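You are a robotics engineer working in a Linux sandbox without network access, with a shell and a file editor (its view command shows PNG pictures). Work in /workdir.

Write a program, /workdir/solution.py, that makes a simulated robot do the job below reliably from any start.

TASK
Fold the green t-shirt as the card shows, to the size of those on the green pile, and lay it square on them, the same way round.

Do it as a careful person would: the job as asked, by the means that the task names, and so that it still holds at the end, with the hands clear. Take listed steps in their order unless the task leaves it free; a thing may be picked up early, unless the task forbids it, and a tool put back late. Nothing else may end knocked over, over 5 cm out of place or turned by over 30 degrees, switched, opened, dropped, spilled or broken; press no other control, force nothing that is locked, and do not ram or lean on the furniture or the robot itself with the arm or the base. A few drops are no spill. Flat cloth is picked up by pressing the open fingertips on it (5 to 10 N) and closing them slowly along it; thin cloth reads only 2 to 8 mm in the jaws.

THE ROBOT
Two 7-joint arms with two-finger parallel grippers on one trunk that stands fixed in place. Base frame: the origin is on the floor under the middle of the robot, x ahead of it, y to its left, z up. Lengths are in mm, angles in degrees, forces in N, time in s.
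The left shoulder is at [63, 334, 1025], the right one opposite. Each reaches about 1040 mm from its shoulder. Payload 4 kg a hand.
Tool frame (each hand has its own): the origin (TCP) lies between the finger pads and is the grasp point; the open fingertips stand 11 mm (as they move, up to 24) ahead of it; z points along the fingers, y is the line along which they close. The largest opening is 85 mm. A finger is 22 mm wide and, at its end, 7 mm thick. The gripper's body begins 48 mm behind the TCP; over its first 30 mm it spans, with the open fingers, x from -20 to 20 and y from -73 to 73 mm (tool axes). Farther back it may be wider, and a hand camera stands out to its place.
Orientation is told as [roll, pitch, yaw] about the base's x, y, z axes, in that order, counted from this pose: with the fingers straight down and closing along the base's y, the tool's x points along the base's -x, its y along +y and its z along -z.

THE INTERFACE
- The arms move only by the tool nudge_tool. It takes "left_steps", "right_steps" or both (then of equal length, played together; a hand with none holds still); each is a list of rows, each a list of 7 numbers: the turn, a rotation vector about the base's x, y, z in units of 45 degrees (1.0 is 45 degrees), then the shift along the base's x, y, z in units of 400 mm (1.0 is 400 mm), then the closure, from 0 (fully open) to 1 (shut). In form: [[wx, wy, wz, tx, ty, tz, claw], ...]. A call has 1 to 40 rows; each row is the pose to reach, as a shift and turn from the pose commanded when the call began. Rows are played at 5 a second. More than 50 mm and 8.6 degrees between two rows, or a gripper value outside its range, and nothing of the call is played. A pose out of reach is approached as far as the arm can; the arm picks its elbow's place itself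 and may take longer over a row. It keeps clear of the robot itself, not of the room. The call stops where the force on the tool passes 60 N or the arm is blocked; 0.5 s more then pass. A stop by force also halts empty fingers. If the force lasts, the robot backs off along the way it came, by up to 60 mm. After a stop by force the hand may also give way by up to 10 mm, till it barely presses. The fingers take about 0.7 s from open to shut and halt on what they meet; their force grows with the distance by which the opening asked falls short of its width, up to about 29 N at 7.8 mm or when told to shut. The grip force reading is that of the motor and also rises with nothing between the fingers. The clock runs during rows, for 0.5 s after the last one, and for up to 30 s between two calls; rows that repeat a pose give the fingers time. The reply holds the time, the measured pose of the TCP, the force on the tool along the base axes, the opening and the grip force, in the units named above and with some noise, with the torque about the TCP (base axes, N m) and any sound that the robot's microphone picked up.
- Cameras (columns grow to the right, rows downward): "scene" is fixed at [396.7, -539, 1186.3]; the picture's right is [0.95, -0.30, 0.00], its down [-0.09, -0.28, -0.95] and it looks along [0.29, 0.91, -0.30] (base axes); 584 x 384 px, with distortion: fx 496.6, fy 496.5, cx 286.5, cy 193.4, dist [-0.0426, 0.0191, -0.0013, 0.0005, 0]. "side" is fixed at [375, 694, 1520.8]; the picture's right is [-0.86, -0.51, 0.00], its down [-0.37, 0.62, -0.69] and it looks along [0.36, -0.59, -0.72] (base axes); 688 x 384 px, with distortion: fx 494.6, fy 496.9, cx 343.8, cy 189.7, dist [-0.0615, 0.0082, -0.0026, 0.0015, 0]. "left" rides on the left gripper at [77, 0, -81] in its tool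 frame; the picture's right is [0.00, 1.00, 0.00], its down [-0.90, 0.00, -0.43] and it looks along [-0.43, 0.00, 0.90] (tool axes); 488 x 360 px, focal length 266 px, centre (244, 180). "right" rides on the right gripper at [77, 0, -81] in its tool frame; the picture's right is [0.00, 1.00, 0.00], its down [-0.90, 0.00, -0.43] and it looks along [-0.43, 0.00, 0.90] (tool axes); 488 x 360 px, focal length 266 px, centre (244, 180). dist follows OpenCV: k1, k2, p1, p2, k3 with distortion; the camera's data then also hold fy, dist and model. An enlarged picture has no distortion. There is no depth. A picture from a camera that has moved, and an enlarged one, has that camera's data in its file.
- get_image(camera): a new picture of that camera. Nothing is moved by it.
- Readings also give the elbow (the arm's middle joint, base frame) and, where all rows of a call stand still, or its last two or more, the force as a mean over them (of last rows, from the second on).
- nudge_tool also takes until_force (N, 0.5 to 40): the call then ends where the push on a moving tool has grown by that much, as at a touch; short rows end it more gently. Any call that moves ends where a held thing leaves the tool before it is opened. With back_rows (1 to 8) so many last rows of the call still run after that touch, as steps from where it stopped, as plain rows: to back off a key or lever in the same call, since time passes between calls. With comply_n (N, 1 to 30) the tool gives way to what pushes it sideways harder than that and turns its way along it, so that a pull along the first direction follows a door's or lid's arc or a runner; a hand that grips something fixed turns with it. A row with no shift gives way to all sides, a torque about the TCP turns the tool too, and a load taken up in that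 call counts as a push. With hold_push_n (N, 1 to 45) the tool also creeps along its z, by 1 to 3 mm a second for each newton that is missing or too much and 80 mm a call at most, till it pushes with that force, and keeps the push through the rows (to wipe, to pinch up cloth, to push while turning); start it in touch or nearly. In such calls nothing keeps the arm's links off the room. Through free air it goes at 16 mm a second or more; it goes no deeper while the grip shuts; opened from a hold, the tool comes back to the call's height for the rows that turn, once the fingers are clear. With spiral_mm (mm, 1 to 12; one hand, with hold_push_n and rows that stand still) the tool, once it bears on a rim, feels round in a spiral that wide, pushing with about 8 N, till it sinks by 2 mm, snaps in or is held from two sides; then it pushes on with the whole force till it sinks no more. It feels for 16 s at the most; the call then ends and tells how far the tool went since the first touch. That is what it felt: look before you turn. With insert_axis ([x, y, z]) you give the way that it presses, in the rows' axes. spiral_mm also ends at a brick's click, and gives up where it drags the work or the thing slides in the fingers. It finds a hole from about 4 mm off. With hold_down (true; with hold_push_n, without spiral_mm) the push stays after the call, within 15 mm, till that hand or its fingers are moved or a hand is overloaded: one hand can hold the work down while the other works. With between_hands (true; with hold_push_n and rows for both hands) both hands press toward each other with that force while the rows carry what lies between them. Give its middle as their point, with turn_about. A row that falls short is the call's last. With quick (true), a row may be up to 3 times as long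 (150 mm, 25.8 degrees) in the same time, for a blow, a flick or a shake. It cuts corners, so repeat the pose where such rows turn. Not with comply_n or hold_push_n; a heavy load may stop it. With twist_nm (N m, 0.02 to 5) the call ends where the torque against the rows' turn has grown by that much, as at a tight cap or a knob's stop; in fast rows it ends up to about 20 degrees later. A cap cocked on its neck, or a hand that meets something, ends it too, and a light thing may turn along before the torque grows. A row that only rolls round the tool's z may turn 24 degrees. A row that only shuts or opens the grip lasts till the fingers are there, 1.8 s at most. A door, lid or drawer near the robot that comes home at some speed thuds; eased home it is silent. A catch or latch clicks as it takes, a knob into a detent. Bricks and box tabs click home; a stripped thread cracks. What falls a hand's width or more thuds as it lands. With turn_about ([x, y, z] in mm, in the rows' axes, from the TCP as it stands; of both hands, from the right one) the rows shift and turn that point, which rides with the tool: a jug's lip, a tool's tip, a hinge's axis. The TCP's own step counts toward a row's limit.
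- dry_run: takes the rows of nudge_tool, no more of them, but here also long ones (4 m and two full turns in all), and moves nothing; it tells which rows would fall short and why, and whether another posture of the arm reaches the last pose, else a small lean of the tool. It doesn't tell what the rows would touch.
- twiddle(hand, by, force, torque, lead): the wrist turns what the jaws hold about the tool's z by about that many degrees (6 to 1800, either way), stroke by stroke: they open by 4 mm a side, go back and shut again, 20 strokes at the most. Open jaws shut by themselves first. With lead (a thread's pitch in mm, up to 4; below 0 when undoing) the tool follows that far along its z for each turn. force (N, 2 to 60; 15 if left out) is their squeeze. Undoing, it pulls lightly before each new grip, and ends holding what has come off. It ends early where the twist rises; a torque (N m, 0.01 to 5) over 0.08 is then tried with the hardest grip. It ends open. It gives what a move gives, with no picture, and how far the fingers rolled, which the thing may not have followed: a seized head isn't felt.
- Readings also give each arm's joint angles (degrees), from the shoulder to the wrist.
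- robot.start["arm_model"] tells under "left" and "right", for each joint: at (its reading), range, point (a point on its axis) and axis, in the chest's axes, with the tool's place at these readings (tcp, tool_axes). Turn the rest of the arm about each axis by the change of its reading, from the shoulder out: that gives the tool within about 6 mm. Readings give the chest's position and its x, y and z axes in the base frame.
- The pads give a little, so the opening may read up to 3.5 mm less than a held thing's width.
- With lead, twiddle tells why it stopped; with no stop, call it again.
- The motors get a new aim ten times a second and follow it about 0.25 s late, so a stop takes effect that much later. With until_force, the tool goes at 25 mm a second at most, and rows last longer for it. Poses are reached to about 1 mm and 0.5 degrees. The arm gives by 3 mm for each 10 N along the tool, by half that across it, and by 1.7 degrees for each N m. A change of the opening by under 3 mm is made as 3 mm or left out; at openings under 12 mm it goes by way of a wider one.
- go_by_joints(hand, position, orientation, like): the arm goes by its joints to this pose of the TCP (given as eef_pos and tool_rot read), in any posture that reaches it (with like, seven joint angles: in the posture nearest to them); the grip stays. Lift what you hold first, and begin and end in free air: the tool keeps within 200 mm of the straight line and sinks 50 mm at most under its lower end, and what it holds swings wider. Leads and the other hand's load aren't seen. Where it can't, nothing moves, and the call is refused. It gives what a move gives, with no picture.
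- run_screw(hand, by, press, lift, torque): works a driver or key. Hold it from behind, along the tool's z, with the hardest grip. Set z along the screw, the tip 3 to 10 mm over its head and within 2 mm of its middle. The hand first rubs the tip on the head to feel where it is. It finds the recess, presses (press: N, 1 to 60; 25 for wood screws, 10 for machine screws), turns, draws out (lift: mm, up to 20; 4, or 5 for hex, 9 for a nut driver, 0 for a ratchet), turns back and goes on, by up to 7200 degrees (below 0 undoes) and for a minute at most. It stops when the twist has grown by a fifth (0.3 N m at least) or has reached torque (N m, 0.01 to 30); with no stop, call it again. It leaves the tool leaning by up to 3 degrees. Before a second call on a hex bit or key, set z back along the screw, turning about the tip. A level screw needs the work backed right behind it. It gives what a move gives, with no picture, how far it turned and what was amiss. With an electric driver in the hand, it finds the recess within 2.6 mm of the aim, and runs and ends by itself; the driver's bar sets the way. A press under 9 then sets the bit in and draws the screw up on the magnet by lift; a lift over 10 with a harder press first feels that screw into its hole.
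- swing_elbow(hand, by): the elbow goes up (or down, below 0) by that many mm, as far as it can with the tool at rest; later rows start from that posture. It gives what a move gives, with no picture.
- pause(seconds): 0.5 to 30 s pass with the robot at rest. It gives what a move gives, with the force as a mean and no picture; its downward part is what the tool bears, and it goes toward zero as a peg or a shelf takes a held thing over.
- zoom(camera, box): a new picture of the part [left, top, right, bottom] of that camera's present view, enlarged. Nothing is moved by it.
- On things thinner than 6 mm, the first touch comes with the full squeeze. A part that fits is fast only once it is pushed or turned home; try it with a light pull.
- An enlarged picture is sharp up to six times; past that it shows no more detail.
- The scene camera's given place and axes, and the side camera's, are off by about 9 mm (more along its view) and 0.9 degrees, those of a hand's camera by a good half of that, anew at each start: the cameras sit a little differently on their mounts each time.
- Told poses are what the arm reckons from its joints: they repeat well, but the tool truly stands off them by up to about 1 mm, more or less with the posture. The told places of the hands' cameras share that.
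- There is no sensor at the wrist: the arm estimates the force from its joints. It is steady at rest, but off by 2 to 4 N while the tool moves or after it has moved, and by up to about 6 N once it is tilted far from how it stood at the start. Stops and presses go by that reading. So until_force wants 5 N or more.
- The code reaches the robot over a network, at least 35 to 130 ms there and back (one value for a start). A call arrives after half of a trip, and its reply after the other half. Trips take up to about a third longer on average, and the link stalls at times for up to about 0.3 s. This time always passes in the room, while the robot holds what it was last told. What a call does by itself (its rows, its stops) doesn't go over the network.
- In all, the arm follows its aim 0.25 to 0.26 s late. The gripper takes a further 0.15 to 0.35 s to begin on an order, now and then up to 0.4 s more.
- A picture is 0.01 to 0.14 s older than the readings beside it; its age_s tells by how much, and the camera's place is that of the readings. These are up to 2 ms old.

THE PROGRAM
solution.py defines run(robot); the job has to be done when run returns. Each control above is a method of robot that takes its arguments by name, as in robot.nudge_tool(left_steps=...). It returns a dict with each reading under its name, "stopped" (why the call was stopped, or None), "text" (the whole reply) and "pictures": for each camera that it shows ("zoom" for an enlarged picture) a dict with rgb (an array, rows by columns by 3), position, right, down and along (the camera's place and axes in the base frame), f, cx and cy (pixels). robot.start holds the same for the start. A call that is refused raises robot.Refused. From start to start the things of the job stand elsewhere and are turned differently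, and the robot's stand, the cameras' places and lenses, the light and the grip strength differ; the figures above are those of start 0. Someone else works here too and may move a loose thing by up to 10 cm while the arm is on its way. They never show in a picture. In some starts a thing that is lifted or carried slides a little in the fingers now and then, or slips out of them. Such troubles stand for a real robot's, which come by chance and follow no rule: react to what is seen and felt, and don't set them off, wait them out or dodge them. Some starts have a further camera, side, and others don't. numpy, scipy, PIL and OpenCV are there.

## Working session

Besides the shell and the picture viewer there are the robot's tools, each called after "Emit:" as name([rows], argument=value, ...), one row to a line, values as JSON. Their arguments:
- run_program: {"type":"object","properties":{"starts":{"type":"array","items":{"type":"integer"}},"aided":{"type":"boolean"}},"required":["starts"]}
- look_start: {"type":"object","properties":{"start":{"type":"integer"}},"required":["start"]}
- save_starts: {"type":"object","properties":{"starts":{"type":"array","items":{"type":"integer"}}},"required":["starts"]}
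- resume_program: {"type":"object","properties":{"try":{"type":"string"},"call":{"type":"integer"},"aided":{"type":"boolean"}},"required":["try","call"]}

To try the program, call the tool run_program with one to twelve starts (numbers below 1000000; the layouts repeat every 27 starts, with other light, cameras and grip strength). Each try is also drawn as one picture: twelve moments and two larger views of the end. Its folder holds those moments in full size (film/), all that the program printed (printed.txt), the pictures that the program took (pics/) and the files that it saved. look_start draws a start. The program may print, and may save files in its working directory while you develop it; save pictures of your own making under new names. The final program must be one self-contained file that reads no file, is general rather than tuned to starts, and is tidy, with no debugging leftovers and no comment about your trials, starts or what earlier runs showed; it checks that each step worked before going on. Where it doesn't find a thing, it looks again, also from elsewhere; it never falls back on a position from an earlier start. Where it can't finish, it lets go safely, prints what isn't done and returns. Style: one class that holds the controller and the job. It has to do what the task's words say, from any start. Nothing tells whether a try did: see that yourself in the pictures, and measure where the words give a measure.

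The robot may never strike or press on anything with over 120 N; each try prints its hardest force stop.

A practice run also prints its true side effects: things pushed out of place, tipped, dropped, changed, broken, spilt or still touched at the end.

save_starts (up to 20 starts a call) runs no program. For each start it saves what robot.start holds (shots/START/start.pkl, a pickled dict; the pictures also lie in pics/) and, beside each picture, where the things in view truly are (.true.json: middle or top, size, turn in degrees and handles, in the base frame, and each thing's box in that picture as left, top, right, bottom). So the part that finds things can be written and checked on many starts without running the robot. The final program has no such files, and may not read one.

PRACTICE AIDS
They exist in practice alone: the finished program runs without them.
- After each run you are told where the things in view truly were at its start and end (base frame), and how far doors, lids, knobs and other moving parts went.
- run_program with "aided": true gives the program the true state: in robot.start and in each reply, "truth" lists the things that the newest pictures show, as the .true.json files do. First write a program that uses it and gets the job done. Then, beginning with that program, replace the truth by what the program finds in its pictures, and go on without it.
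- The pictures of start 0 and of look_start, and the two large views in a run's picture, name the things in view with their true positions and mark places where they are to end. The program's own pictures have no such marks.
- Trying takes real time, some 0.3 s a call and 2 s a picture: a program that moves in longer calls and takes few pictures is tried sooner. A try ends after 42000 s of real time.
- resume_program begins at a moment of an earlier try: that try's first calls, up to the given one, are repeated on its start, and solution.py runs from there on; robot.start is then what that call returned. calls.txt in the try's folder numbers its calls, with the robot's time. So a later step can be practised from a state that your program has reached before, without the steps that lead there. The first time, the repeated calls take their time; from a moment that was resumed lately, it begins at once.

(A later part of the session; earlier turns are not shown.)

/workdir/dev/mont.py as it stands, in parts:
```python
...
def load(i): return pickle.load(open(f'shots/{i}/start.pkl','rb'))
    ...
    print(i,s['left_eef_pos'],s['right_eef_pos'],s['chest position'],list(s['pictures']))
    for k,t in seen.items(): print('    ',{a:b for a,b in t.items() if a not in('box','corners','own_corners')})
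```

Emit:
run_program(starts=[0], aided=true)

```text
start 0: the program ran to its end; ended at 10 s after 10 calls; force stops 0; side effects: none; picture: runs/004_start0/film.png
truly, at the start (base frame, mm): green t-shirt middle [652.0, 174.0, 766.0], its own corners (two of the hem, then the upper outer ends) [[670.0, 167.0, 741.0], [636.0, 225.0, 741.0], [614.0, 261.0, 745.0], [719.0, 101.0, 741.0]], the middle of its top edge [652.0, 289.0, 741.0], 24% lying open; folded green t-shirt middle [664.0, -128.0, 771.0], turned -84.0 degrees; folded green t-shirt middle [676.0, -120.0, 750.0], turned -87.0 degrees
truly, at the end (base frame, mm): green t-shirt middle [652.0, 174.0, 766.0], its own corners (two of the hem, then the upper outer ends) [[670.0, 167.0, 741.0], [636.0, 225.0, 741.0], [614.0, 261.0, 745.0], [719.0, 101.0, 741.0]], the middle of its top edge [652.0, 289.0, 741.0], 24% lying open; folded green t-shirt middle [664.0, -128.0, 771.0], turned -84.0 degrees; folded green t-shirt middle [676.0, -120.0, 750.0], turned -87.0 degrees
'age_s': 0.018}
6.767496824264526 time: 3.8
left_eef_pos: [603.3, 454.4, 1142.4]
left_tool_rot: [0.0, 0.1, 0.0]
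left_ft_force: [0.5, 0.2, -1.1]
left_torque: [-0.07, 0.08, -0.11]
left_opening: 85.2
left_gripper_force: 0.1
left_joint angles: [-6.4, 37.9, 20.5, 35.2, -13.1, 108.2, -161.3]
left_elbow: [318.0, 364.9, 1354.9]
right_eef_pos: [557.4, -15.1, 1148.0]
right_tool_rot: [0.0, 0.0, 0.0]
right_ft_force: [-0.3, 0.6, -1.0]
right_torque: [-0.14, -0.21, 0.28]
right_opening: 85.2
right_gripper_force: 0.1
right_joint angles: [32.1, 48.0, -0.6, 13.3, 0.5, 118.7, 147.7]
right_elbow: [328.3, -168.0, 1306.0]
right hand out of reach, approached as far as the arm can: row 7 (row 7: joint 6 at its end (1 is at the shoulder); short by 12.0 mm and 0.0 degrees)
left joints allow a turn about the tool's z of: [350.0, -20.0]
right joints allow a turn about the tool's z of: [330.0, -30.0]
chest position: [0.1, 0.1, 1024.8]
chest axes: [[1.0, 0.0, 0.0], [0.0, 1.0, 0.0], [0.0, 0.0, 1.0]] [] ['stopped', 'text', 'time', 'left_eef_pos', 'left_tool_rot', 'left_ft_force', 'left_torque', 'left_opening', 'left_gripper_force', 'left_joint angles', 'left_elbow', 'right_eef_pos', 'right_tool_rot', 'right_ft_force', 'right_torque', 'right_opening', 'right_gripper_force', 'right_joint angles', 'right_elbow', 'right hand out of reach, approached as far as the arm can', "left joints allow a turn about the tool's z of", "right joints allow a turn about the tool's z of", 'chest position', 'chest axes', 'truth', 'pictures']
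left 0.7454879283905029 taken
right 0.739433765411377 taken
scene 0.8281993865966797 taken
side 1.0791797637939453 taken
0.5414633750915527 (360, 488, 3)
1.0360188484191895 (360, 488, 3)
1.5974557399749756 (360, 488, 3)
8.418803930282593 time: 10.0
left_eef_pos: [603.2, 454.2, 1142.8]
left_tool_rot: [0.0, 0.0, 0.0]
left_ft_force: [-0.2, 0.4, -0.9]
left_mean force: [-0.2, 0.42, -0.97]
left_torque: [-0.1, 0.02, -0.07]
left_opening: 85.2
left_gripper_force: 0.1
left_joint angles: [-6.4, 37.9, 20.5, 35.3, -13.1, 108.2, -161.4]
left_elbow: [318.0, 365.2, 1356.0]
right_eef_pos: [557.3, -15.2, 1147.8]
right_tool_rot: [0.0, 0.0, 0.0]
right_ft_force: [-0.2, 1.0, -1.0]
right_mean force: [-0.18, 0.97, -1.02]
right_torque: [-0.23, -0.17, 0.27]
right_opening: 85.2
right_gripper_force: 0.1
right_joint angles: [32.1, 47.9, -0.6, 13.4, 0.5, 118.6, 147.7]
right_elbow: [327.0, -168.1, 1307.0]
chest position: [0.1, 0.1, 1024.8]
chest axes: [[1.0, 0.0, 0.0], [0.0, 1.0, 0.0], [0.0, 0.0, 1.0]]
```

```bash
cd /workdir; ls runs/004_start0 runs/004_start0/*/; head -c 2500 runs/004_start0/printed.txt; cat runs/004_start0/calls.txt
```

```text
runs/004_start0:
calls.txt
film
film.png
pics
printed.txt
solution.py

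runs/004_start0/film/:
00_0s.png
01_0s.png
02_4s.png
03_4s.png
04_4s.png
05_4s.png
06_10s.png
07_10s.png
08_10s.png
09_10s.png
10_10s.png
11_10s.png

runs/004_start0/pics/:
000_left.json
000_left.png
000_right.json
000_right.png
000_scene.json
000_scene.png
000_side.json
000_side.png
001_zoom.json
001_zoom.png
003_left.json
003_left.png
004_right.json
004_right.png
005_scene.json
005_scene.png
006_side.json
006_side.png
007_zoom.json
007_zoom.png
008_zoom.json
008_zoom.png
009_zoom.json
009_zoom.png
/workdir/runs/004_start0 ['.link', 'solution.py', 'printed.txt', 'pics'] 3.13.15 (main, Aug  5 2026, 12:25:43) [GCC 15.3.0] True
['Refused', '_answer', '_n', 'start']
1.3218967914581299 1.24 times; it has an f, cx and cy of its own (382, 688, 3) {'position': array([ 375. ,  694. , 1520.8]), 'right': array([-0.8577, -0.5141,  0.    ]), 'down': array([-0.3704,  0.618 , -0.6935]), 'along': array([ 0.3565, -0.5948, -0.7205]), 'f': 611.6, 'cx': 456.7, 'cy': 189.3, 'age_s': 0.018}
6.767496824264526 time: 3.8
left_eef_pos: [603.3, 454.4, 1142.4]
left_tool_rot: [0.0, 0.1, 0.0]
left_ft_force: [0.5, 0.2, -1.1]
left_torque: [-0.07, 0.08, -0.11]
left_opening: 85.2
left_gripper_force: 0.1
left_joint angles: [-6.4, 37.9, 20.5, 35.2, -13.1, 108.2, -161.3]
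left_elbow: [318.0, 364.9, 1354.9]
right_eef_pos: [557.4, -15.1, 1148.0]
right_tool_rot: [0.0, 0.0, 0.0]
right_ft_force: [-0.3, 0.6, -1.0]
right_torque: [-0.14, -0.21, 0.28]
right_opening: 85.2
right_gripper_force: 0.1
right_joint angles: [32.1, 48.0, -0.6, 13.3, 0.5, 118.7, 147.7]
right_elbow: [328.3, -168.0, 1306.0]
right hand out of reach, approached as far as the arm can: row 7 (row 7: joint 6 at its end (1 is at the shoulder); short by 12.0 mm and 0.0 degrees)
left joints allow a turn about the tool's z of: [350.0, -20.0]
right joints allow a turn about the tool's z of: [330.0, -30.0]
chest position: [0.1, 0.1, 1024.8]
chest axes: [[1.0, 0.0, 0.0], [0.0, 1.0, 0.0], [0.0, 0.0, 1.0]] [] ['stopped', 'text', 'time', 'left_eef_pos', 'left_tool_rot', 'left_ft_force', 'left_torque', 'left_opening', 'left_gripper_force', 'left_joint angles', 'left_elbow', 'right_eef_pos', 'right_tool_rot', 'right_ft_force', 'right_torque', 'right_opening', 'right_gripper_force', 'right_joint angles', 'right_elbow', 'right hand out of reach, approached as far as the arm can', "left joints allow a turn about the tool's z of", "right joints allow a turn about the tool's z of", 'chest position', 'chest axes', 'truth', 'pictures']
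left 0.7454879283905029 taken
right 0.739433765411377 taken
scene 0.8281993865966797 taken
side 1.0791797637939453 taken
0.5414633750915527 (360, 488, 3)
1.0360188484191895 (360, 488, 3)
1.5974557399749756 (360, 488, 3)
8.418803930282593 time: 10.0
left_eef_pos: [603.2, 454.2, 1142.8]
left_tool_rot: [0.0, 0.0, 0.0]
left_ft_force: [-0.2, 0.4, -0.9]
left_mean force: [-0.2, 0.42, -0.97]
left_torque: [-0.1, 0.02, -0.07]
left_opening: 85.2
left_gripper_force: 0.1
left_joint angles: [-6.4, 37.9, 20.5, 35.3, -13.1, 108.2, -11 0.1 s zoom
2 3.8 s nudge_tool
3 3.9 s get_image
4 4.0 s get_image
5 4.1 s get_image
6 4.2 s get_image
7 4.2 s zoom
8 4.3 s zoom
9 4.4 s zoom
10 10.0 s pause
```

View /workdir/runs/004_start0/film.png

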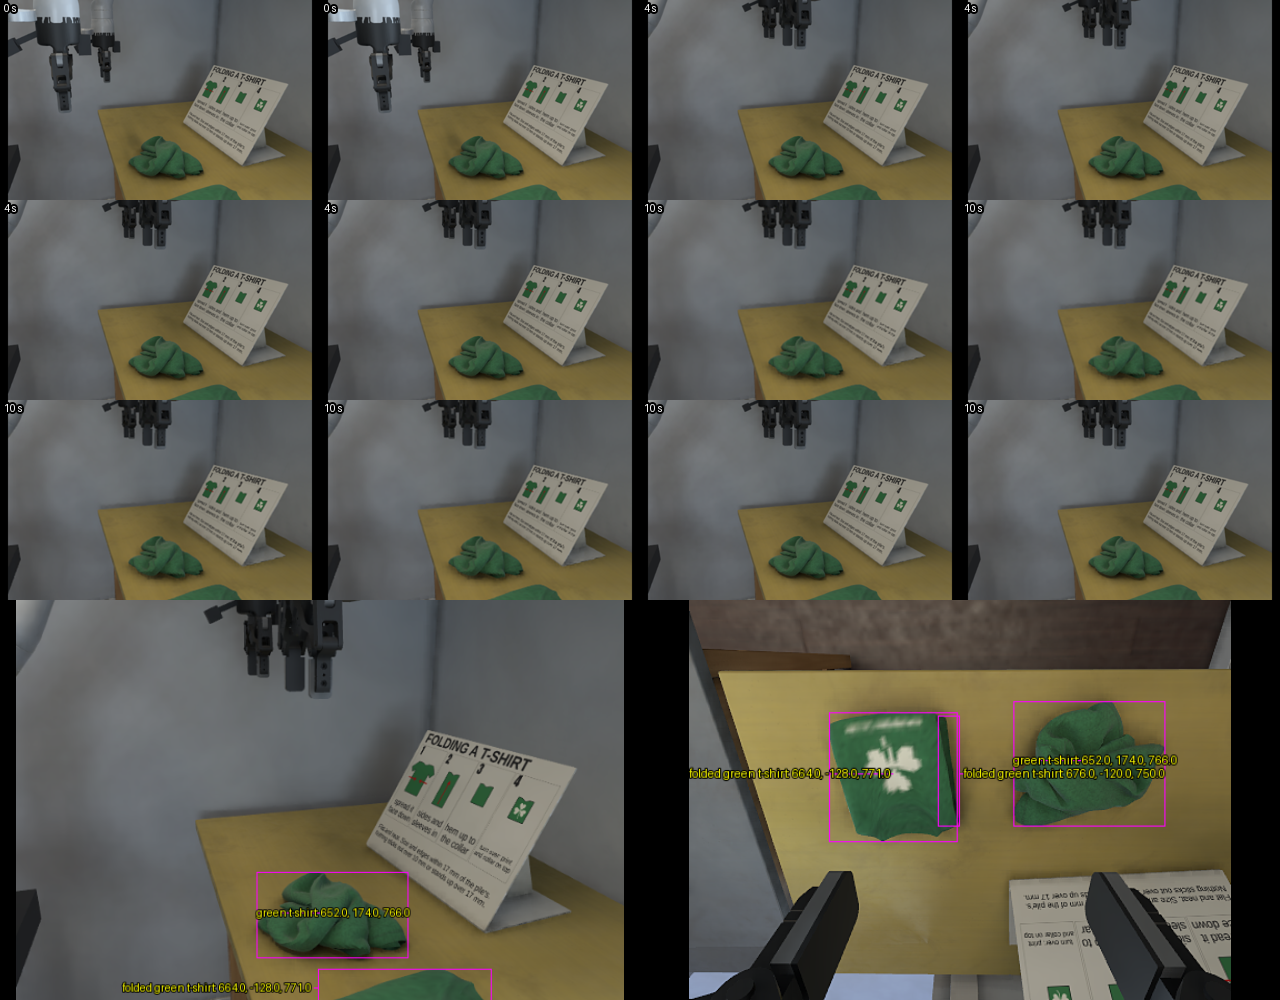

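```bash
cd /workdir; cat > dev/ortho.py <<'E'
import numpy as np, cv2, json, pickle
def loadpic(p):
    c=json.load(open(p+'.json')); c['rgb']=cv2.imread(p+'.png')[:,:,::-1]
    for k in ('position','right','down','along'): c[k]=np.array(c[k],float)
    return c
def project(c,P):
    d=np.asarray(P,float)-c['position']; z=d@c['along']; x=d@c['right']/z; y=d@c['down']/z
    if 'dist' in c:
        k1,k2,p1,p2,k3=c['dist']; r=x*x+y*y; s=1+k1*r+k2*r*r+k3*r**3
        x,y=x*s+2*p1*x*y+p2*(r+2*x*x), y*s+p1*(r+2*y*y)+2*p2*x*y
    return np.stack([c['cx']+c['f']*x,c['cy']+c.get('fy',c['f'])*y],-1),z
def ortho(c,z=738,x0=400,x1=1300,y0=-550,y1=950,s=1.0):
    xs=np.arange(x1,x0,-s); ys=np.arange(y1,y0,-s)
    X,Y=np.meshgrid(xs,ys,indexing='ij'); uv,d=project(c,np.stack([X,Y,np.full_like(X,z)],-1))
    uv[d<10]=-10
    im=cv2.remap(np.ascontiguousarray(c['rgb'][:,:,::-1]),uv[...,0].astype('f4')-.5,uv[...,1].astype('f4')-.5,cv2.INTER_CUBIC)
    for x in range(int(np.ceil(x0/100))*100,int(x1),100):
        r=int((x1-x)/s); cv2.line(im,(0,r),(im.shape[1],r),(255,255,255),1); cv2.putText(im,str(x),(0,r-2),0,.45,(0,0,255),1)
    for y in range(int(np.ceil(y0/100))*100,int(y1),100):
        r=int((y1-y)/s); cv2.line(im,(r,0),(r,im.shape[0]),(255,255,255),1); cv2.putText(im,str(y),(r+2,12),0,.45,(0,0,255),1)
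    return im
E
cd dev; python3 -c "
from ortho import *
d='../runs/004_start0/pics/'
a=ortho(loadpic(d+'003_left'),s=1.5);b=ortho(loadpic(d+'004_right'),s=1.5)
cv2.imwrite('o.jpg',np.vstack([a,b]))
z=cv2.imread(d+'001_zoom.png');cv2.imwrite('z.jpg',cv2.resize(z[:,150:520],None,fx=2.5,fy=2.5,interpolation=cv2.INTER_CUBIC))
"
```

```text
(no output)
```

View /workdir/dev/o.jpg

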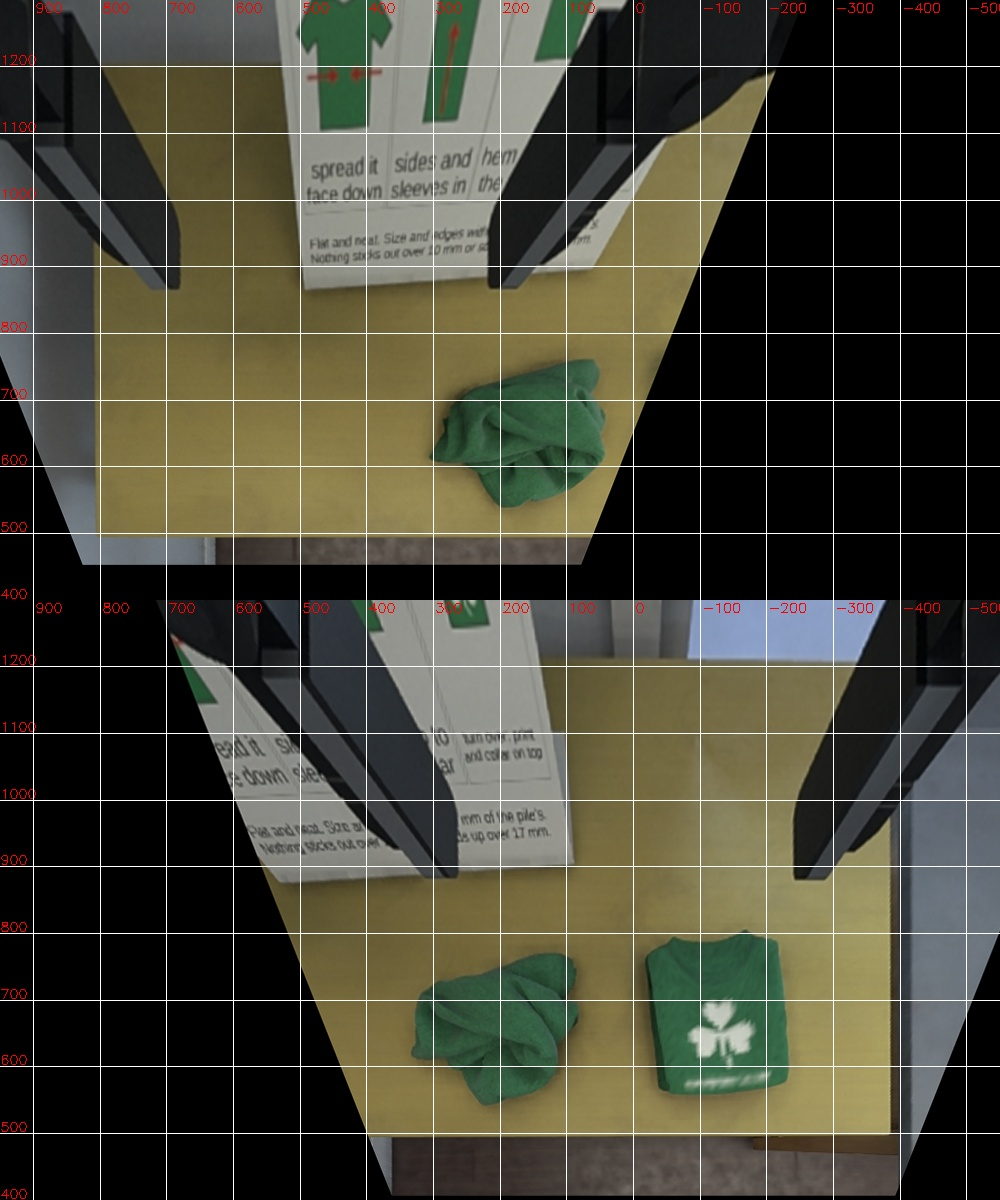

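View /workdir/dev/z.jpg

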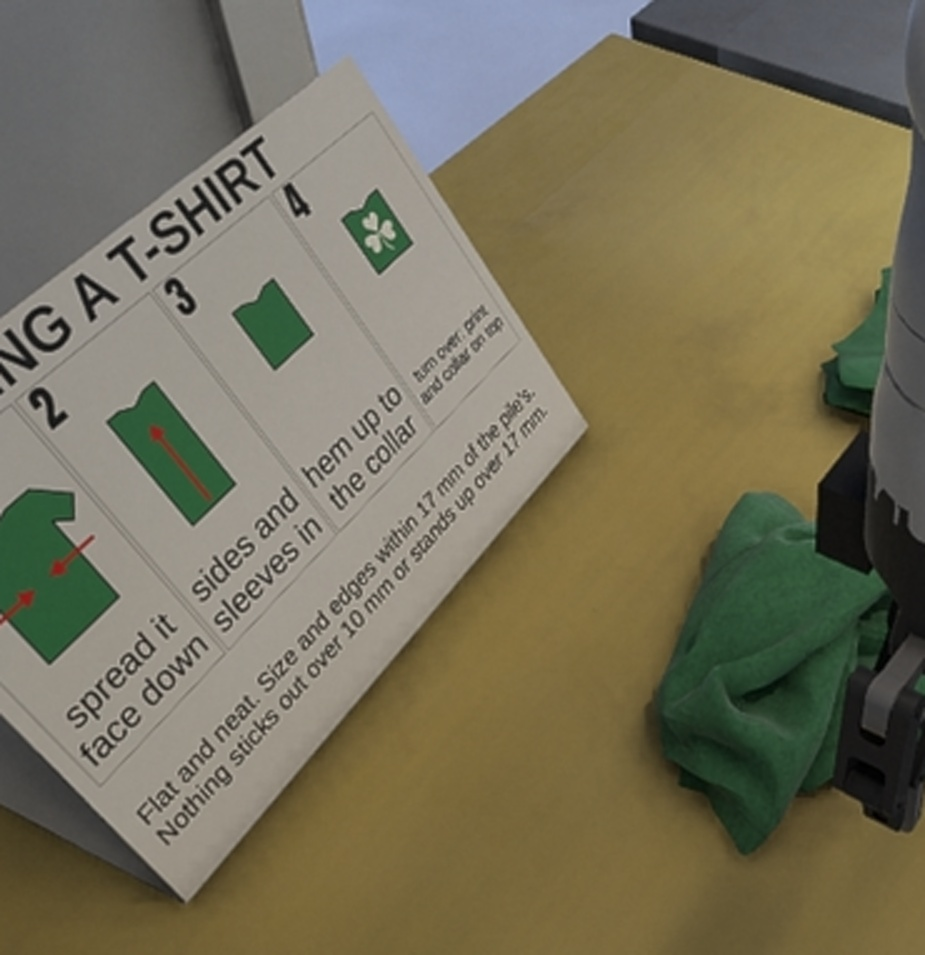

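```bash
cd /workdir/dev; cat > kin.py <<'E'
import numpy as np, pickle
from scipy.spatial.transform import Rotation as Rot
R0=np.diag([-1.,1,-1])
def orient(yaw,tx=0,ty=0):
    # fingers lean toward (tx,ty), by its length in degrees
    return Rot.from_rotvec(np.radians([ty,-tx,0])).as_matrix()@Rot.from_euler('z',yaw,degrees=True).as_matrix()@R0
class Arm:
    def __init__(s,m,chest=(0,0,1024.8)):
        s.at=np.radians(m['at']); s.lim=np.radians(m['range']); s.pt=np.array(m['point'])+chest
        s.ax=np.array(m['axis']); s.ax/=np.linalg.norm(s.ax,axis=1)[:,None]
        s.tcp=np.array(m['tcp'])+chest; s.R=np.array(m['tool_axes']).T
    def fk(s,q):
        R=np.eye(3); t=np.zeros(3); P=[];A=[]
        for i in range(7):
            p=R@s.pt[i]+t; a=R@s.ax[i]; P.append(p);A.append(a)
            Q=Rot.from_rotvec(a*(q[i]-s.at[i])).as_matrix()
            R=Q@R; t=Q@(t-p)+p
        return R@s.tcp+t,R@s.R,np.array(P),np.array(A)
    def ik(s,p,R,q,it=60):
        q=q.copy()
        for _ in range(it):
            t,M,P,A=s.fk(q)
            e=np.r_[(p-t)/300,Rot.from_matrix(R@M.T).as_rotvec()]
            if np.abs(e).max()<1e-3: break
            J=np.vstack([np.cross(A,t-P).T/300,A.T])
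            dq=J.T@np.linalg.solve(J@J.T+1e-3*np.eye(6),e)
            dq*=min(1,.3/np.abs(dq).max())
            q=np.clip(q+dq,s.lim[:,0],s.lim[:,1])
        return q,np.linalg.norm(e[:3])*300,np.degrees(np.linalg.norm(e[3:]))
if __name__=='__main__':
    st=pickle.load(open('../shots/0/start.pkl','rb'))
    for h in ('left','right'):
        a=Arm(st['arm_model'][h]); t,M,P,A=a.fk(a.at)
        print(h,P.round(),np.linalg.norm(P[3]-P[1]),np.linalg.norm(P[5]-P[3]),np.linalg.norm(t-P[5]))
        q=a.at.copy(); q[3]=np.radians(2); t,M,P,A=a.fk(q); print(np.linalg.norm(P[5]-P[1]))
        q[3]=np.radians(20); t,M,P,A=a.fk(q); print(np.linalg.norm(P[5]-P[1]))
        q[3]=np.radians(145); t,M,P,A=a.fk(q); print(np.linalg.norm(P[5]-P[1]))
E
python3 kin.py
python3 - <<'E'
from ortho import *
ims=[]
for i in range(27):
    s=pickle.load(open(f'../shots/{i}/start.pkl','rb'))
    a=ortho(s['pictures']['side'],s=4,x0=450,x1=1250,y0=-450,y1=870)
    cv2.putText(a,str(i),(150,195),0,.7,(255,0,0),2)
    ims.append(a)
ims+= [ims[0]*0]*3
cv2.imwrite('o.jpg',np.vstack([np.hstack(ims[i:i+5]) for i in range(0,30,5)]))
E
```

```text
left [[  60.  330.  896.]
 [  63.  334. 1025.]
 [ 140.  288. 1215.]
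 [ 214.  232. 1404.]
 [ 400.  306. 1346.]
 [ 494.  347. 1318.]
 [ 494.  347. 1150.]] 420.8216368011512 314.43342697620426 309.50008077543373
735.1933388857502
725.0919701315928
247.44722613324902
right [[  60. -330.  896.]
 [  63. -334. 1025.]
 [ 116. -304. 1226.]
 [ 161. -264. 1428.]
 [ 301. -117. 1380.]
 [ 374.  -44. 1356.]
 [ 374.  -44. 1188.]] 420.77201665510034 314.40758578634836 309.50006462034867
735.0172838412232
724.0759307225104
242.67239930219915
```

View /workdir/dev/o.jpg

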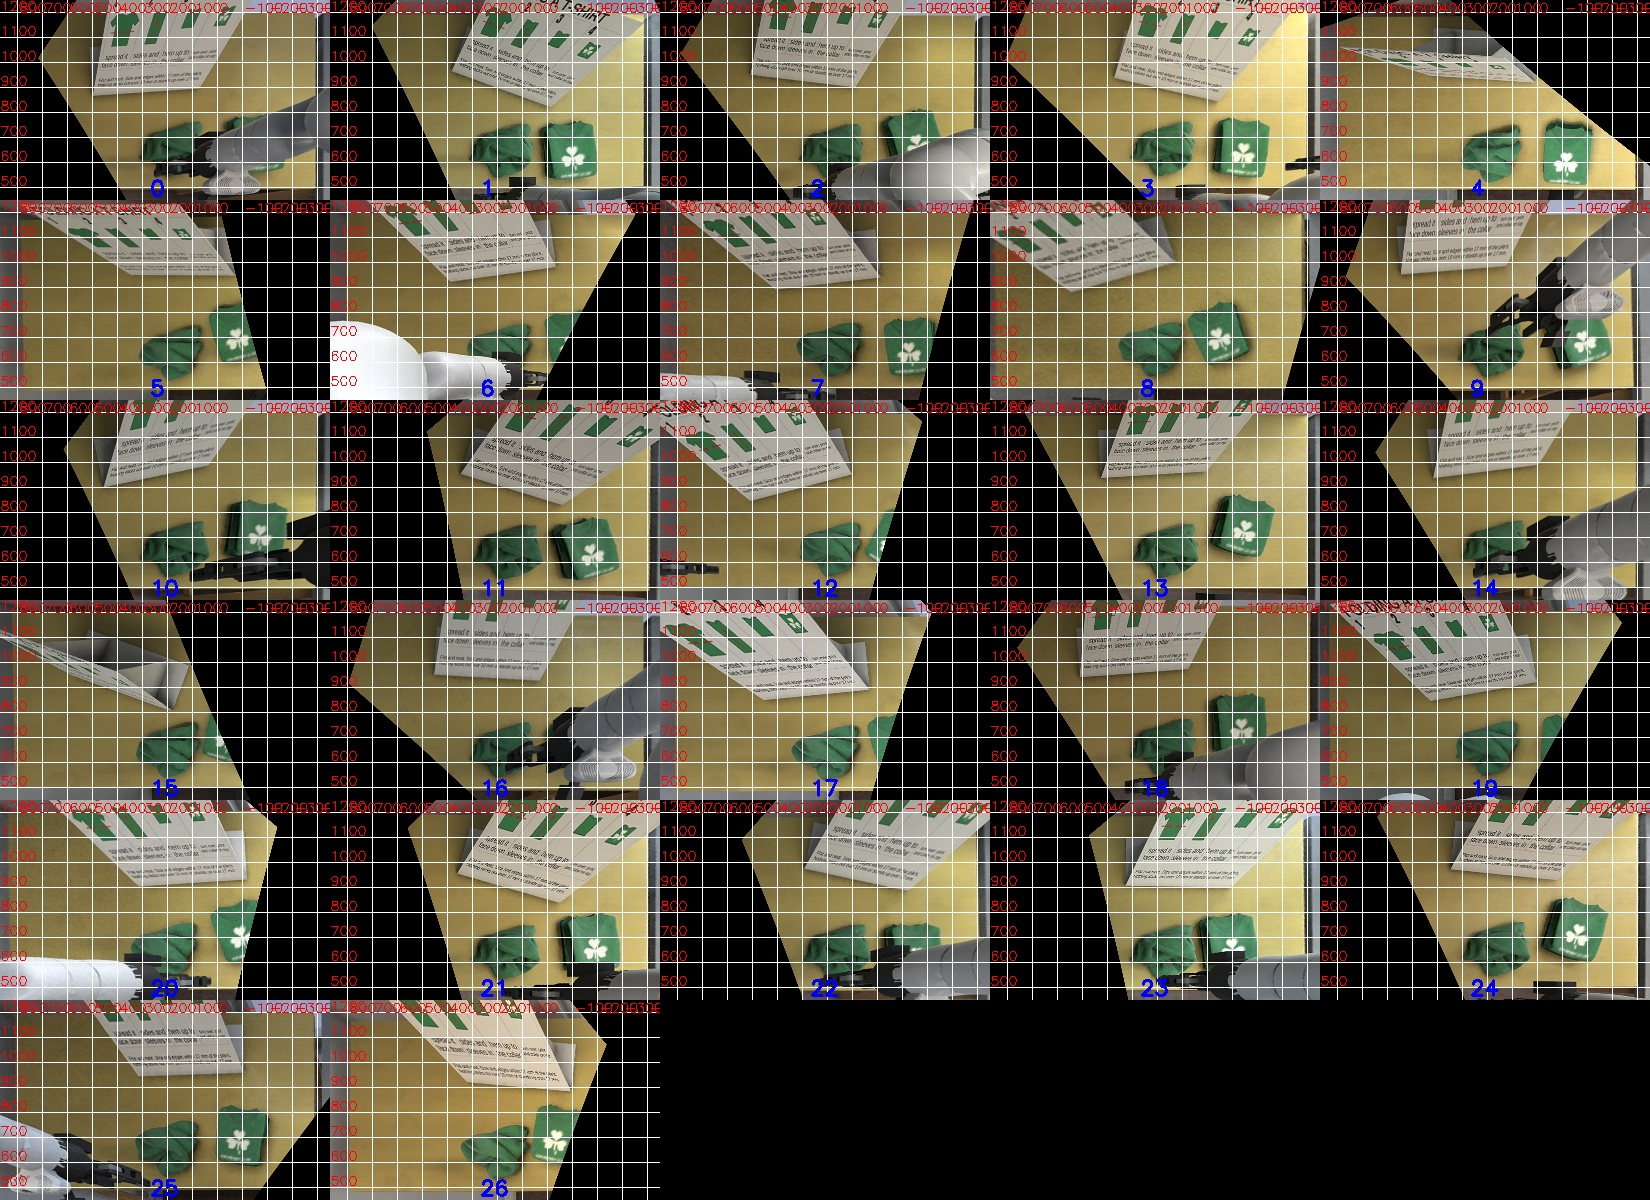

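```bash
cd /workdir/dev; cat > lib.py <<'E'
import numpy as np, cv2, time, pickle, os
from scipy.spatial.transform import Rotation as Rot
R0=np.diag([-1.,1,-1])
HANDS=('left','right')
def orient(yaw,tx=0,ty=0):
    return Rot.from_rotvec(np.radians([ty,-tx,0])).as_matrix()@Rot.from_euler('z',yaw,degrees=True).as_matrix()@R0
def unorient(R,near):
    z=R[:,2]; h=np.hypot(z[0],z[1]); t=np.degrees(np.arctan2(h,-z[2]))
    tx,ty=(z[:2]/h*t) if h>1e-9 else (0,0)
    M=Rot.from_rotvec(np.radians([ty,-tx,0])).as_matrix().T@R@R0
    yaw=np.degrees(np.arctan2(M[1,0],M[0,0]))
    return np.array([yaw+360*round((near-yaw)/360),tx,ty])
def claw(mm): return float(np.clip(1-mm/85.,0,1))
class Base:
    def __init__(s,robot,yaws=(0,0),grips=None):
        s.robot=robot; s.r=robot.start; s.pose={}; s.n=0; s.t0=time.time()
        for i,h in enumerate(HANDS):
            s.pose[h]=np.array([0,0,0,yaws[i],0,0,claw(s.r[h+'_opening']) if grips is None else grips[i]],float); s.sync(h)
    def sync(s,h):
        R=Rot.from_euler('xyz',s.r[h+'_tool_rot'],degrees=True).as_matrix()@R0
        s.pose[h][:3]=s.r[h+'_eef_pos']; s.pose[h][3:6]=unorient(R,s.pose[h][3])
    def at(s,h,p=None,yaw=None,lean=None,grip=None,d=None,base=None):
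        q=(s.pose[h] if base is None else base).copy()
        if p is not None: q[:len(p)]=p
        if d is not None: q[:3]+=d
        if yaw is not None: q[3]=yaw
        if lean is not None: q[4:6]=lean
        if grip is not None: q[6]=grip
        return q
    def move(s,left=None,right=None,speed=240,least=1,hold=0,turn=8.2,**kw):
        ways={h:np.atleast_2d(w) for h,w in zip(HANDS,(left,right)) if w is not None}
        legs=len(next(iter(ways.values()))); rows={h:[] for h in ways}; last={h:s.pose[h] for h in ways}
        for k in range(legs):
            n=least
            for h in ways:
                a,b=last[h],ways[h][k]; ts=np.linspace(0,1,9)
                Rs=[orient(*(a+(b-a)*t)[3:6]) for t in ts]
                ang=8*max(np.degrees(Rot.from_matrix(p@q.T).magnitude()) for p,q in zip(Rs,Rs[1:]))
                n=max(n,int(np.ceil(np.linalg.norm(b[:3]-a[:3])/(speed/5))),int(np.ceil(ang/turn)))
            for h in ways:
                a,b=last[h],ways[h][k]; rows[h]+=[a+(b-a)*(i+1)/n for i in range(n)]; last[h]=b
        for h in ways: rows[h]+=[rows[h][-1]]*hold
        return s.play(rows,**kw)
    def play(s,rows,**kw):
        n=len(next(iter(rows.values()))); i=0
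        while i<n:
            steps={h:[] for h in rows}; j=i
            while j<n and j-i<40:
                new={}
                for h in rows:
                    a,b=s.pose[h],rows[h][j]
                    w=Rot.from_matrix(orient(*b[3:6])@orient(*a[3:6]).T).as_rotvec(degrees=True)
                    new[h]=[*(w/45),*((b[:3]-a[:3])/400),np.clip(b[6],0,1)]
                if j>i and max(np.linalg.norm(v[:3]) for v in new.values())>172/45: break
                for h in rows: steps[h].append([float(v) for v in new[h]])
                j+=1
            s.r=s.robot.nudge_tool(**{h+'_steps':v for h,v in steps.items()},**kw); s.n+=1
            bad=bool(s.r['stopped']) or 'out of reach' in s.r['text']
            for h in rows:
                s.pose[h]=rows[h][j-1].copy()
                if bad or 'hold_push_n' in kw: s.sync(h)
            s.report(rows)
            if bad: return False
            i=j
        return True
    def report(s,hs=HANDS):
        r=s.r; known=('time','left_','right_','chest','left joints','right joints')
        extra=[l for l in r['text'].split('\n') if not l.startswith(known) and not l.startswith('truth')]
        print(f"#{s.robot._n} t={r['time']:.1f} real={time.time()-s.t0:.0f}",*[f"{h[0]}:{r[h+'_eef_pos']} F{r[h+'_ft_force']} o{r[h+'_opening']} g{r[h+'_gripper_force']} q{np.round(r[h+'_joint angles']).astype(int).tolist()}" for h in hs],r['stopped'] or '',*extra,flush=True)
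    def look(s,cam,box=None):
        r=s.robot.get_image(camera=cam) if box is None else s.robot.zoom(camera=cam,box=[int(b) for b in box])
        s.truth=r.get('truth')
        return r['pictures'][cam if box is None else 'zoom']
    def shirt(s):
        t=s.truth if isinstance(s.truth,list) else (s.truth or {}).get('things',[])
        for x in t:
            if x['name']=='green t-shirt': return x
    def snap(s,*cams):
        for c in cams:
            s.look(c); t=s.shirt()
            if t: last=t
        try: print('   pic',s.robot._n,{k:last.get(k) for k in('centre','own_corners','neck','lies_open','top_z')},flush=True)
        except Exception: pass
E
cat > ../solution.py <<'E'
import sys; sys.path.insert(0,'/workdir/dev')
from lib import *
def run(robot):
    s=Base(robot)
    print(robot.start.get('truth'))
    s.move(left=s.at('left',[560,330,1050],-170,(10,0)),right=s.at('right',[480,-250,1050],-170,(10,0)))
    s.move(left=s.at('left',[640,180,1000],-180,(25,0),claw(50)))
    s.snap('left','right')
    s.move(left=s.at('left',[650,180,850],-180,(5,0)))
    s.move(left=s.at('left',[650,180,790]),until_force=7)
    s.snap('left','scene')
    s.move(left=s.at('left',grip=1),least=6,hold=2)
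    s.snap('left','scene')
    s.move(left=s.at('left',[600,200,1000]))
    s.snap('left','scene')
    s.move(left=s.at('left',[600,200,1300],lean=(60,0)),right=s.at('right',[480,-300,1050],-90,(0,60)))
    s.snap('left','right','scene','side')
    s.robot.pause(seconds=2)
    s.snap('right','scene','side')
E
```

```text
(no output)
```

Emit:
run_program(starts=[0,12], aided=true)

```text
start 0: the program ran to its end; ended at 24 s after 23 calls; force stops 0; side effects: club tee is still touched; picture: runs/005_start0/film.png
truly, at the start (base frame, mm): green t-shirt middle [652.0, 174.0, 766.0], its own corners (two of the hem, then the upper outer ends) [[670.0, 167.0, 741.0], [636.0, 225.0, 741.0], [614.0, 261.0, 745.0], [719.0, 101.0, 741.0]], the middle of its top edge [652.0, 289.0, 741.0], 24% lying open; folded green t-shirt middle [664.0, -128.0, 771.0], turned -84.0 degrees; folded green t-shirt middle [676.0, -120.0, 750.0], turned -87.0 degrees
truly, at the end (base frame, mm): green t-shirt middle [651.0, 194.0, 1216.0], its own corners (two of the hem, then the upper outer ends) [[653.0, 150.0, 1055.0], [713.0, 170.0, 1073.0], [642.0, 220.0, 1168.0], [706.0, 155.0, 1197.0]], the middle of its top edge [674.0, 280.0, 1200.0], 11% lying open; folded green t-shirt middle [664.0, -128.0, 771.0], turned -84.0 degrees; folded green t-shirt middle [676.0, -120.0, 750.0], turned -87.0 degrees
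', 'centre': [664.0, -128.0, 771.0], 'size': [189.0, 229.0, 21.0], 'yaw': -84.0, 'tilt': 0, 'foot_top_z': [761.0, 782.0]}, {'name': 'folded green t-shirt', 'centre': [676.0, -120.0, 750.0], 'size': [189.0, 229.0, 21.0], 'yaw': -87.0, 'tilt': 0, 'foot_top_z': [738.0, 762.0]}]
#2 t=4.8 real=11 l:[560.0, 330.0, 1050.2] F[-0.2, 0.5, -1.6] o85.2 g0.1 q[11, 19, 16, 83, -7, 68, -4] r:[480.4, -250.4, 1050.5] F[-0.4, -1.5, -1.2] o85.2 g0.1 q[32, 10, 24, 96, -3, 65, 2] 
#3 t=6.4 real=14 l:[640.2, 179.6, 999.6] F[0.2, 1.2, -0.2] o50.4 g0.1 q[29, 26, 16, 88, 0, 43, -16] 
   pic 5 {'centre': [652.0, 174.0, 766.0], 'own_corners': [[670.0, 167.0, 741.0], [636.0, 225.0, 741.0], [614.0, 261.0, 745.0], [719.0, 101.0, 741.0]], 'neck': [652.0, 289.0, 741.0], 'lies_open': 0.24, 'top_z': 813.0}
#6 t=8.1 real=19 l:[649.6, 179.5, 849.8] F[-0.2, 0.6, -0.6] o50.4 g0.0 q[20, 47, 10, 73, -7, 56, -10] 
#7 t=11.1 real=56 l:[649.8, 179.9, 790.6] F[-0.1, 0.6, 0.9] o50.4 g0.7 q[20, 52, 9, 75, -8, 49, -9] 
   pic 9 {'centre': [653.0, 175.0, 760.0], 'own_corners': [[671.0, 168.0, 741.0], [635.0, 226.0, 741.0], [614.0, 262.0, 745.0], [719.0, 101.0, 741.0]], 'neck': [651.0, 289.0, 741.0], 'lies_open': 0.24, 'top_z': 798.0}
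#10 t=15.4 real=156 l:[649.6, 179.8, 790.8] F[1.4, 0.6, 0.2] o6.3 g23.5 q[20, 52, 9, 75, -8, 49, -9] 
   pic 12 {'centre': [653.0, 176.0, 759.0], 'own_corners': [[672.0, 169.0, 741.0], [635.0, 226.0, 741.0], [613.0, 261.0, 747.0], [719.0, 101.0, 741.0]], 'neck': [648.0, 294.0, 742.0], 'lies_open': 0.24, 'top_z': 799.0}
#13 t=17.1 real=195 l:[599.4, 200.8, 1000.0] F[0.1, 0.4, -1.5] o6.3 g23.5 q[20, 32, 11, 72, -5, 72, -10] 
   pic 15 {'centre': [616.0, 194.0, 897.0], 'own_corners': [[653.0, 153.0, 742.0], [657.0, 199.0, 744.0], [583.0, 216.0, 864.0], [684.0, 180.0, 865.0]], 'neck': [607.0, 276.0, 869.0], 'lies_open': 0.14, 'top_z': 1000.0}
#16 t=21.1 real=270 l:[600.3, 200.4, 1299.4] F[-1.4, 0.1, 0.0] o6.3 g23.1 q[36, -2, 10, 90, 36, 40, -42] r:[479.5, -299.8, 1050.4] F[3.3, -0.5, 0.1] o85.2 g0.1 q[-38, 32, -12, 92, -45, 90, 130] 
   pic 20 {'centre': [650.0, 194.0, 1216.0], 'own_corners': [[650.0, 152.0, 1054.0], [710.0, 169.0, 1072.0], [641.0, 221.0, 1168.0], [705.0, 156.0, 1196.0]], 'neck': [674.0, 280.0, 1200.0], 'lies_open': 0.11, 'top_z': 1326.0}
   pic 24 {'centre': [651.0, 194.0, 1216.0], 'own_corners': [[654.0, 150.0, 1055.0], [713.0, 170.0, 1073.0], [642.0, 220.0, 1168.0], [706.0, 155.0, 1197.0]], 'neck': [674.0, 280.0, 1200.0], 'lies_open': 0.11, 'top_z': 1326.0}

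start 12: the program ran to its end; ended at 31 s after 23 calls; force stops 0; side effects: club tee is still touched; picture: runs/005_start12/film.png
truly, at the start (base frame, mm): green t-shirt middle [652.0, 174.0, 766.0], its own corners (two of the hem, then the upper outer ends) [[670.0, 167.0, 741.0], [636.0, 225.0, 741.0], [614.0, 261.0, 745.0], [719.0, 101.0, 741.0]], the middle of its top edge [651.0, 289.0, 741.0], 24% lying open
truly, at the end (base frame, mm): green t-shirt middle [643.0, 195.0, 1194.0], its own corners (two of the hem, then the upper outer ends) [[651.0, 165.0, 1030.0], [682.0, 193.0, 1038.0], [604.0, 211.0, 1159.0], [703.0, 157.0, 1158.0]], the middle of its top edge [648.0, 273.0, 1171.0], 12% lying open; folded green t-shirt middle [677.0, -82.0, 771.0], turned -121.0 degrees; folded green t-shirt middle [685.0, -79.0, 750.0], turned -123.0 degrees
0], 'corners': [[541.0, 209.0, 745.0], [590.0, 95.0, 771.0], [751.0, 83.0, 747.0], [686.0, 284.0, 748.0]], 'top_z': 813.0, 'own_corners': [[670.0, 167.0, 741.0], [636.0, 225.0, 741.0], [614.0, 261.0, 745.0], [719.0, 101.0, 741.0]], 'lies_open': 0.24, 'neck': [651.0, 289.0, 741.0]}]
#2 t=4.8 real=10 l:[559.7, 329.6, 1050.1] F[0.2, -0.6, -0.7] o85.2 g0.1 q[6, 19, 9, 84, -4, 68, -7] r:[479.8, -250.1, 1050.0] F[0.2, 1.2, -0.6] o85.2 g0.1 q[37, 10, 30, 97, -4, 65, 3] 
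#3 t=7.0 real=14 l:[640.2, 181.5, 999.8] F[-0.4, -0.5, -1.4] o50.0 g0.1 q[23, 26, 8, 87, 6, 43, -20] 
   pic 5 {'centre': [652.0, 174.0, 766.0], 'own_corners': [[670.0, 167.0, 741.0], [636.0, 225.0, 741.0], [614.0, 261.0, 745.0], [719.0, 101.0, 741.0]], 'neck': [651.0, 289.0, 741.0], 'lies_open': 0.24, 'top_z': 813.0}
#6 t=9.3 real=20 l:[650.5, 180.4, 850.7] F[0.1, -1.3, -1.3] o50.0 g0.0 q[16, 47, 3, 72, -1, 56, -14] 
#7 t=12.5 real=61 l:[649.6, 180.1, 790.3] F[-0.4, -1.5, 0.7] o50.0 g0.4 q[16, 52, 3, 75, -1, 49, -14] 
   pic 9 {'centre': [653.0, 175.0, 759.0], 'own_corners': [[672.0, 170.0, 741.0], [635.0, 226.0, 741.0], [614.0, 263.0, 745.0], [718.0, 101.0, 741.0]], 'neck': [651.0, 289.0, 741.0], 'lies_open': 0.24, 'top_z': 798.0}
#10 t=20.7 real=243 l:[649.6, 179.7, 790.7] F[-0.1, -1.4, 1.3] o8.4 g7.7 q[16, 52, 3, 75, -1, 49, -14] 
   pic 12 {'centre': [653.0, 176.0, 759.0], 'own_corners': [[672.0, 170.0, 741.0], [635.0, 227.0, 741.0], [613.0, 261.0, 747.0], [718.0, 101.0, 741.0]], 'neck': [649.0, 293.0, 742.0], 'lies_open': 0.24, 'top_z': 798.0}
#13 t=23.3 real=294 l:[600.4, 199.5, 998.6] F[0.4, 0.2, -1.0] o8.0 g6.7 q[16, 32, 3, 71, 0, 72, -13] 
   pic 15 {'centre': [608.0, 196.0, 887.0], 'own_corners': [[640.0, 174.0, 742.0], [628.0, 215.0, 742.0], [552.0, 212.0, 865.0], [684.0, 175.0, 845.0]], 'neck': [594.0, 269.0, 859.0], 'lies_open': 0.14, 'top_z': 992.0}
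#16 t=27.3 real=488 l:[600.8, 200.5, 1299.1] F[-1.4, -1.7, -1.5] o7.6 g5.6 q[28, -2, 3, 90, 36, 40, -42] r:[480.0, -300.1, 1049.7] F[0.3, 0.6, 1.2] o85.2 g0.1 q[-36, 33, -9, 92, -46, 91, 131] 
   pic 20 {'centre': [642.0, 195.0, 1194.0], 'own_corners': [[650.0, 166.0, 1030.0], [681.0, 193.0, 1038.0], [604.0, 211.0, 1159.0], [702.0, 156.0, 1158.0]], 'neck': [648.0, 273.0, 1171.0], 'lies_open': 0.12, 'top_z': 1304.0}
   pic 24 {'centre': [643.0, 195.0, 1194.0], 'own_corners': [[651.0, 165.0, 1030.0], [682.0, 193.0, 1038.0], [604.0, 211.0, 1159.0], [703.0, 157.0, 1158.0]], 'neck': [648.0, 273.0, 1171.0], 'lies_open': 0.12, 'top_z': 1304.0}
```

```bash
cd /workdir; ls -la --time-style=full-iso runs/*/solution.py runs/*/film.png
```

```text
-rw-r--r-- 1 agent agent  836414 1970-01-01 00:00:00.000000000 +0000 runs/004_start0/film.png
-rw-r--r-- 1 agent agent    1375 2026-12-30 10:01:49.666332824 +0000 runs/004_start0/solution.py
-rw-r--r-- 1 agent agent  925092 1970-01-01 00:00:00.000000000 +0000 runs/005_start0/film.png
-rw-r--r-- 1 agent agent     833 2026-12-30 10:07:56.046157515 +0000 runs/005_start0/solution.py
-rw-r--r-- 1 agent agent 1299038 1970-01-01 00:00:00.000000000 +0000 runs/005_start12/film.png
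-rw-r--r-- 1 agent agent     833 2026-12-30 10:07:56.092048051 +0000 runs/005_start12/solution.py
```

```bash
cd /workdir/dev; cat > sheet.py <<'E'
import sys,glob,cv2,numpy as np,os
def sheet(files,out,cols=4,h=360,w=500,labels=None):
    ims=[]
    for k,f in enumerate(files):
        im=cv2.imread(f) if isinstance(f,str) else f
        s=min(h/im.shape[0],w/im.shape[1]); im=cv2.resize(im,None,fx=s,fy=s,interpolation=cv2.INTER_AREA if s<1 else cv2.INTER_CUBIC)
        o=np.zeros((h,w,3),np.uint8); o[:im.shape[0],:im.shape[1]]=im[:h,:w]
        lab=labels[k] if labels else (f.split('/')[-3].split('start')[-1]+' '+os.path.basename(f)[:-4] if isinstance(f,str) else '')
        cv2.putText(o,lab,(4,16),0,.55,(0,255,255),2); ims.append(o)
    while len(ims)%cols: ims.append(ims[0]*0)
    cv2.imwrite(out,np.vstack([np.hstack(ims[i:i+cols]) for i in range(0,len(ims),cols)]),[1,88])
if __name__=='__main__':
    cols=int(sys.argv[1]); fs=[f for a in sys.argv[2:] for f in sorted(glob.glob(a))]
    w=min(2000//cols,700); sheet(fs,'/workdir/dev/s.jpg',cols,int(w*.74),w)
E
python3 sheet.py 4 '../runs/005_start0/pics/00[4-9]*.png' '../runs/005_start0/pics/01*.png'  '../runs/005_start0/pics/02*.png'
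```

```text
(no output)
```

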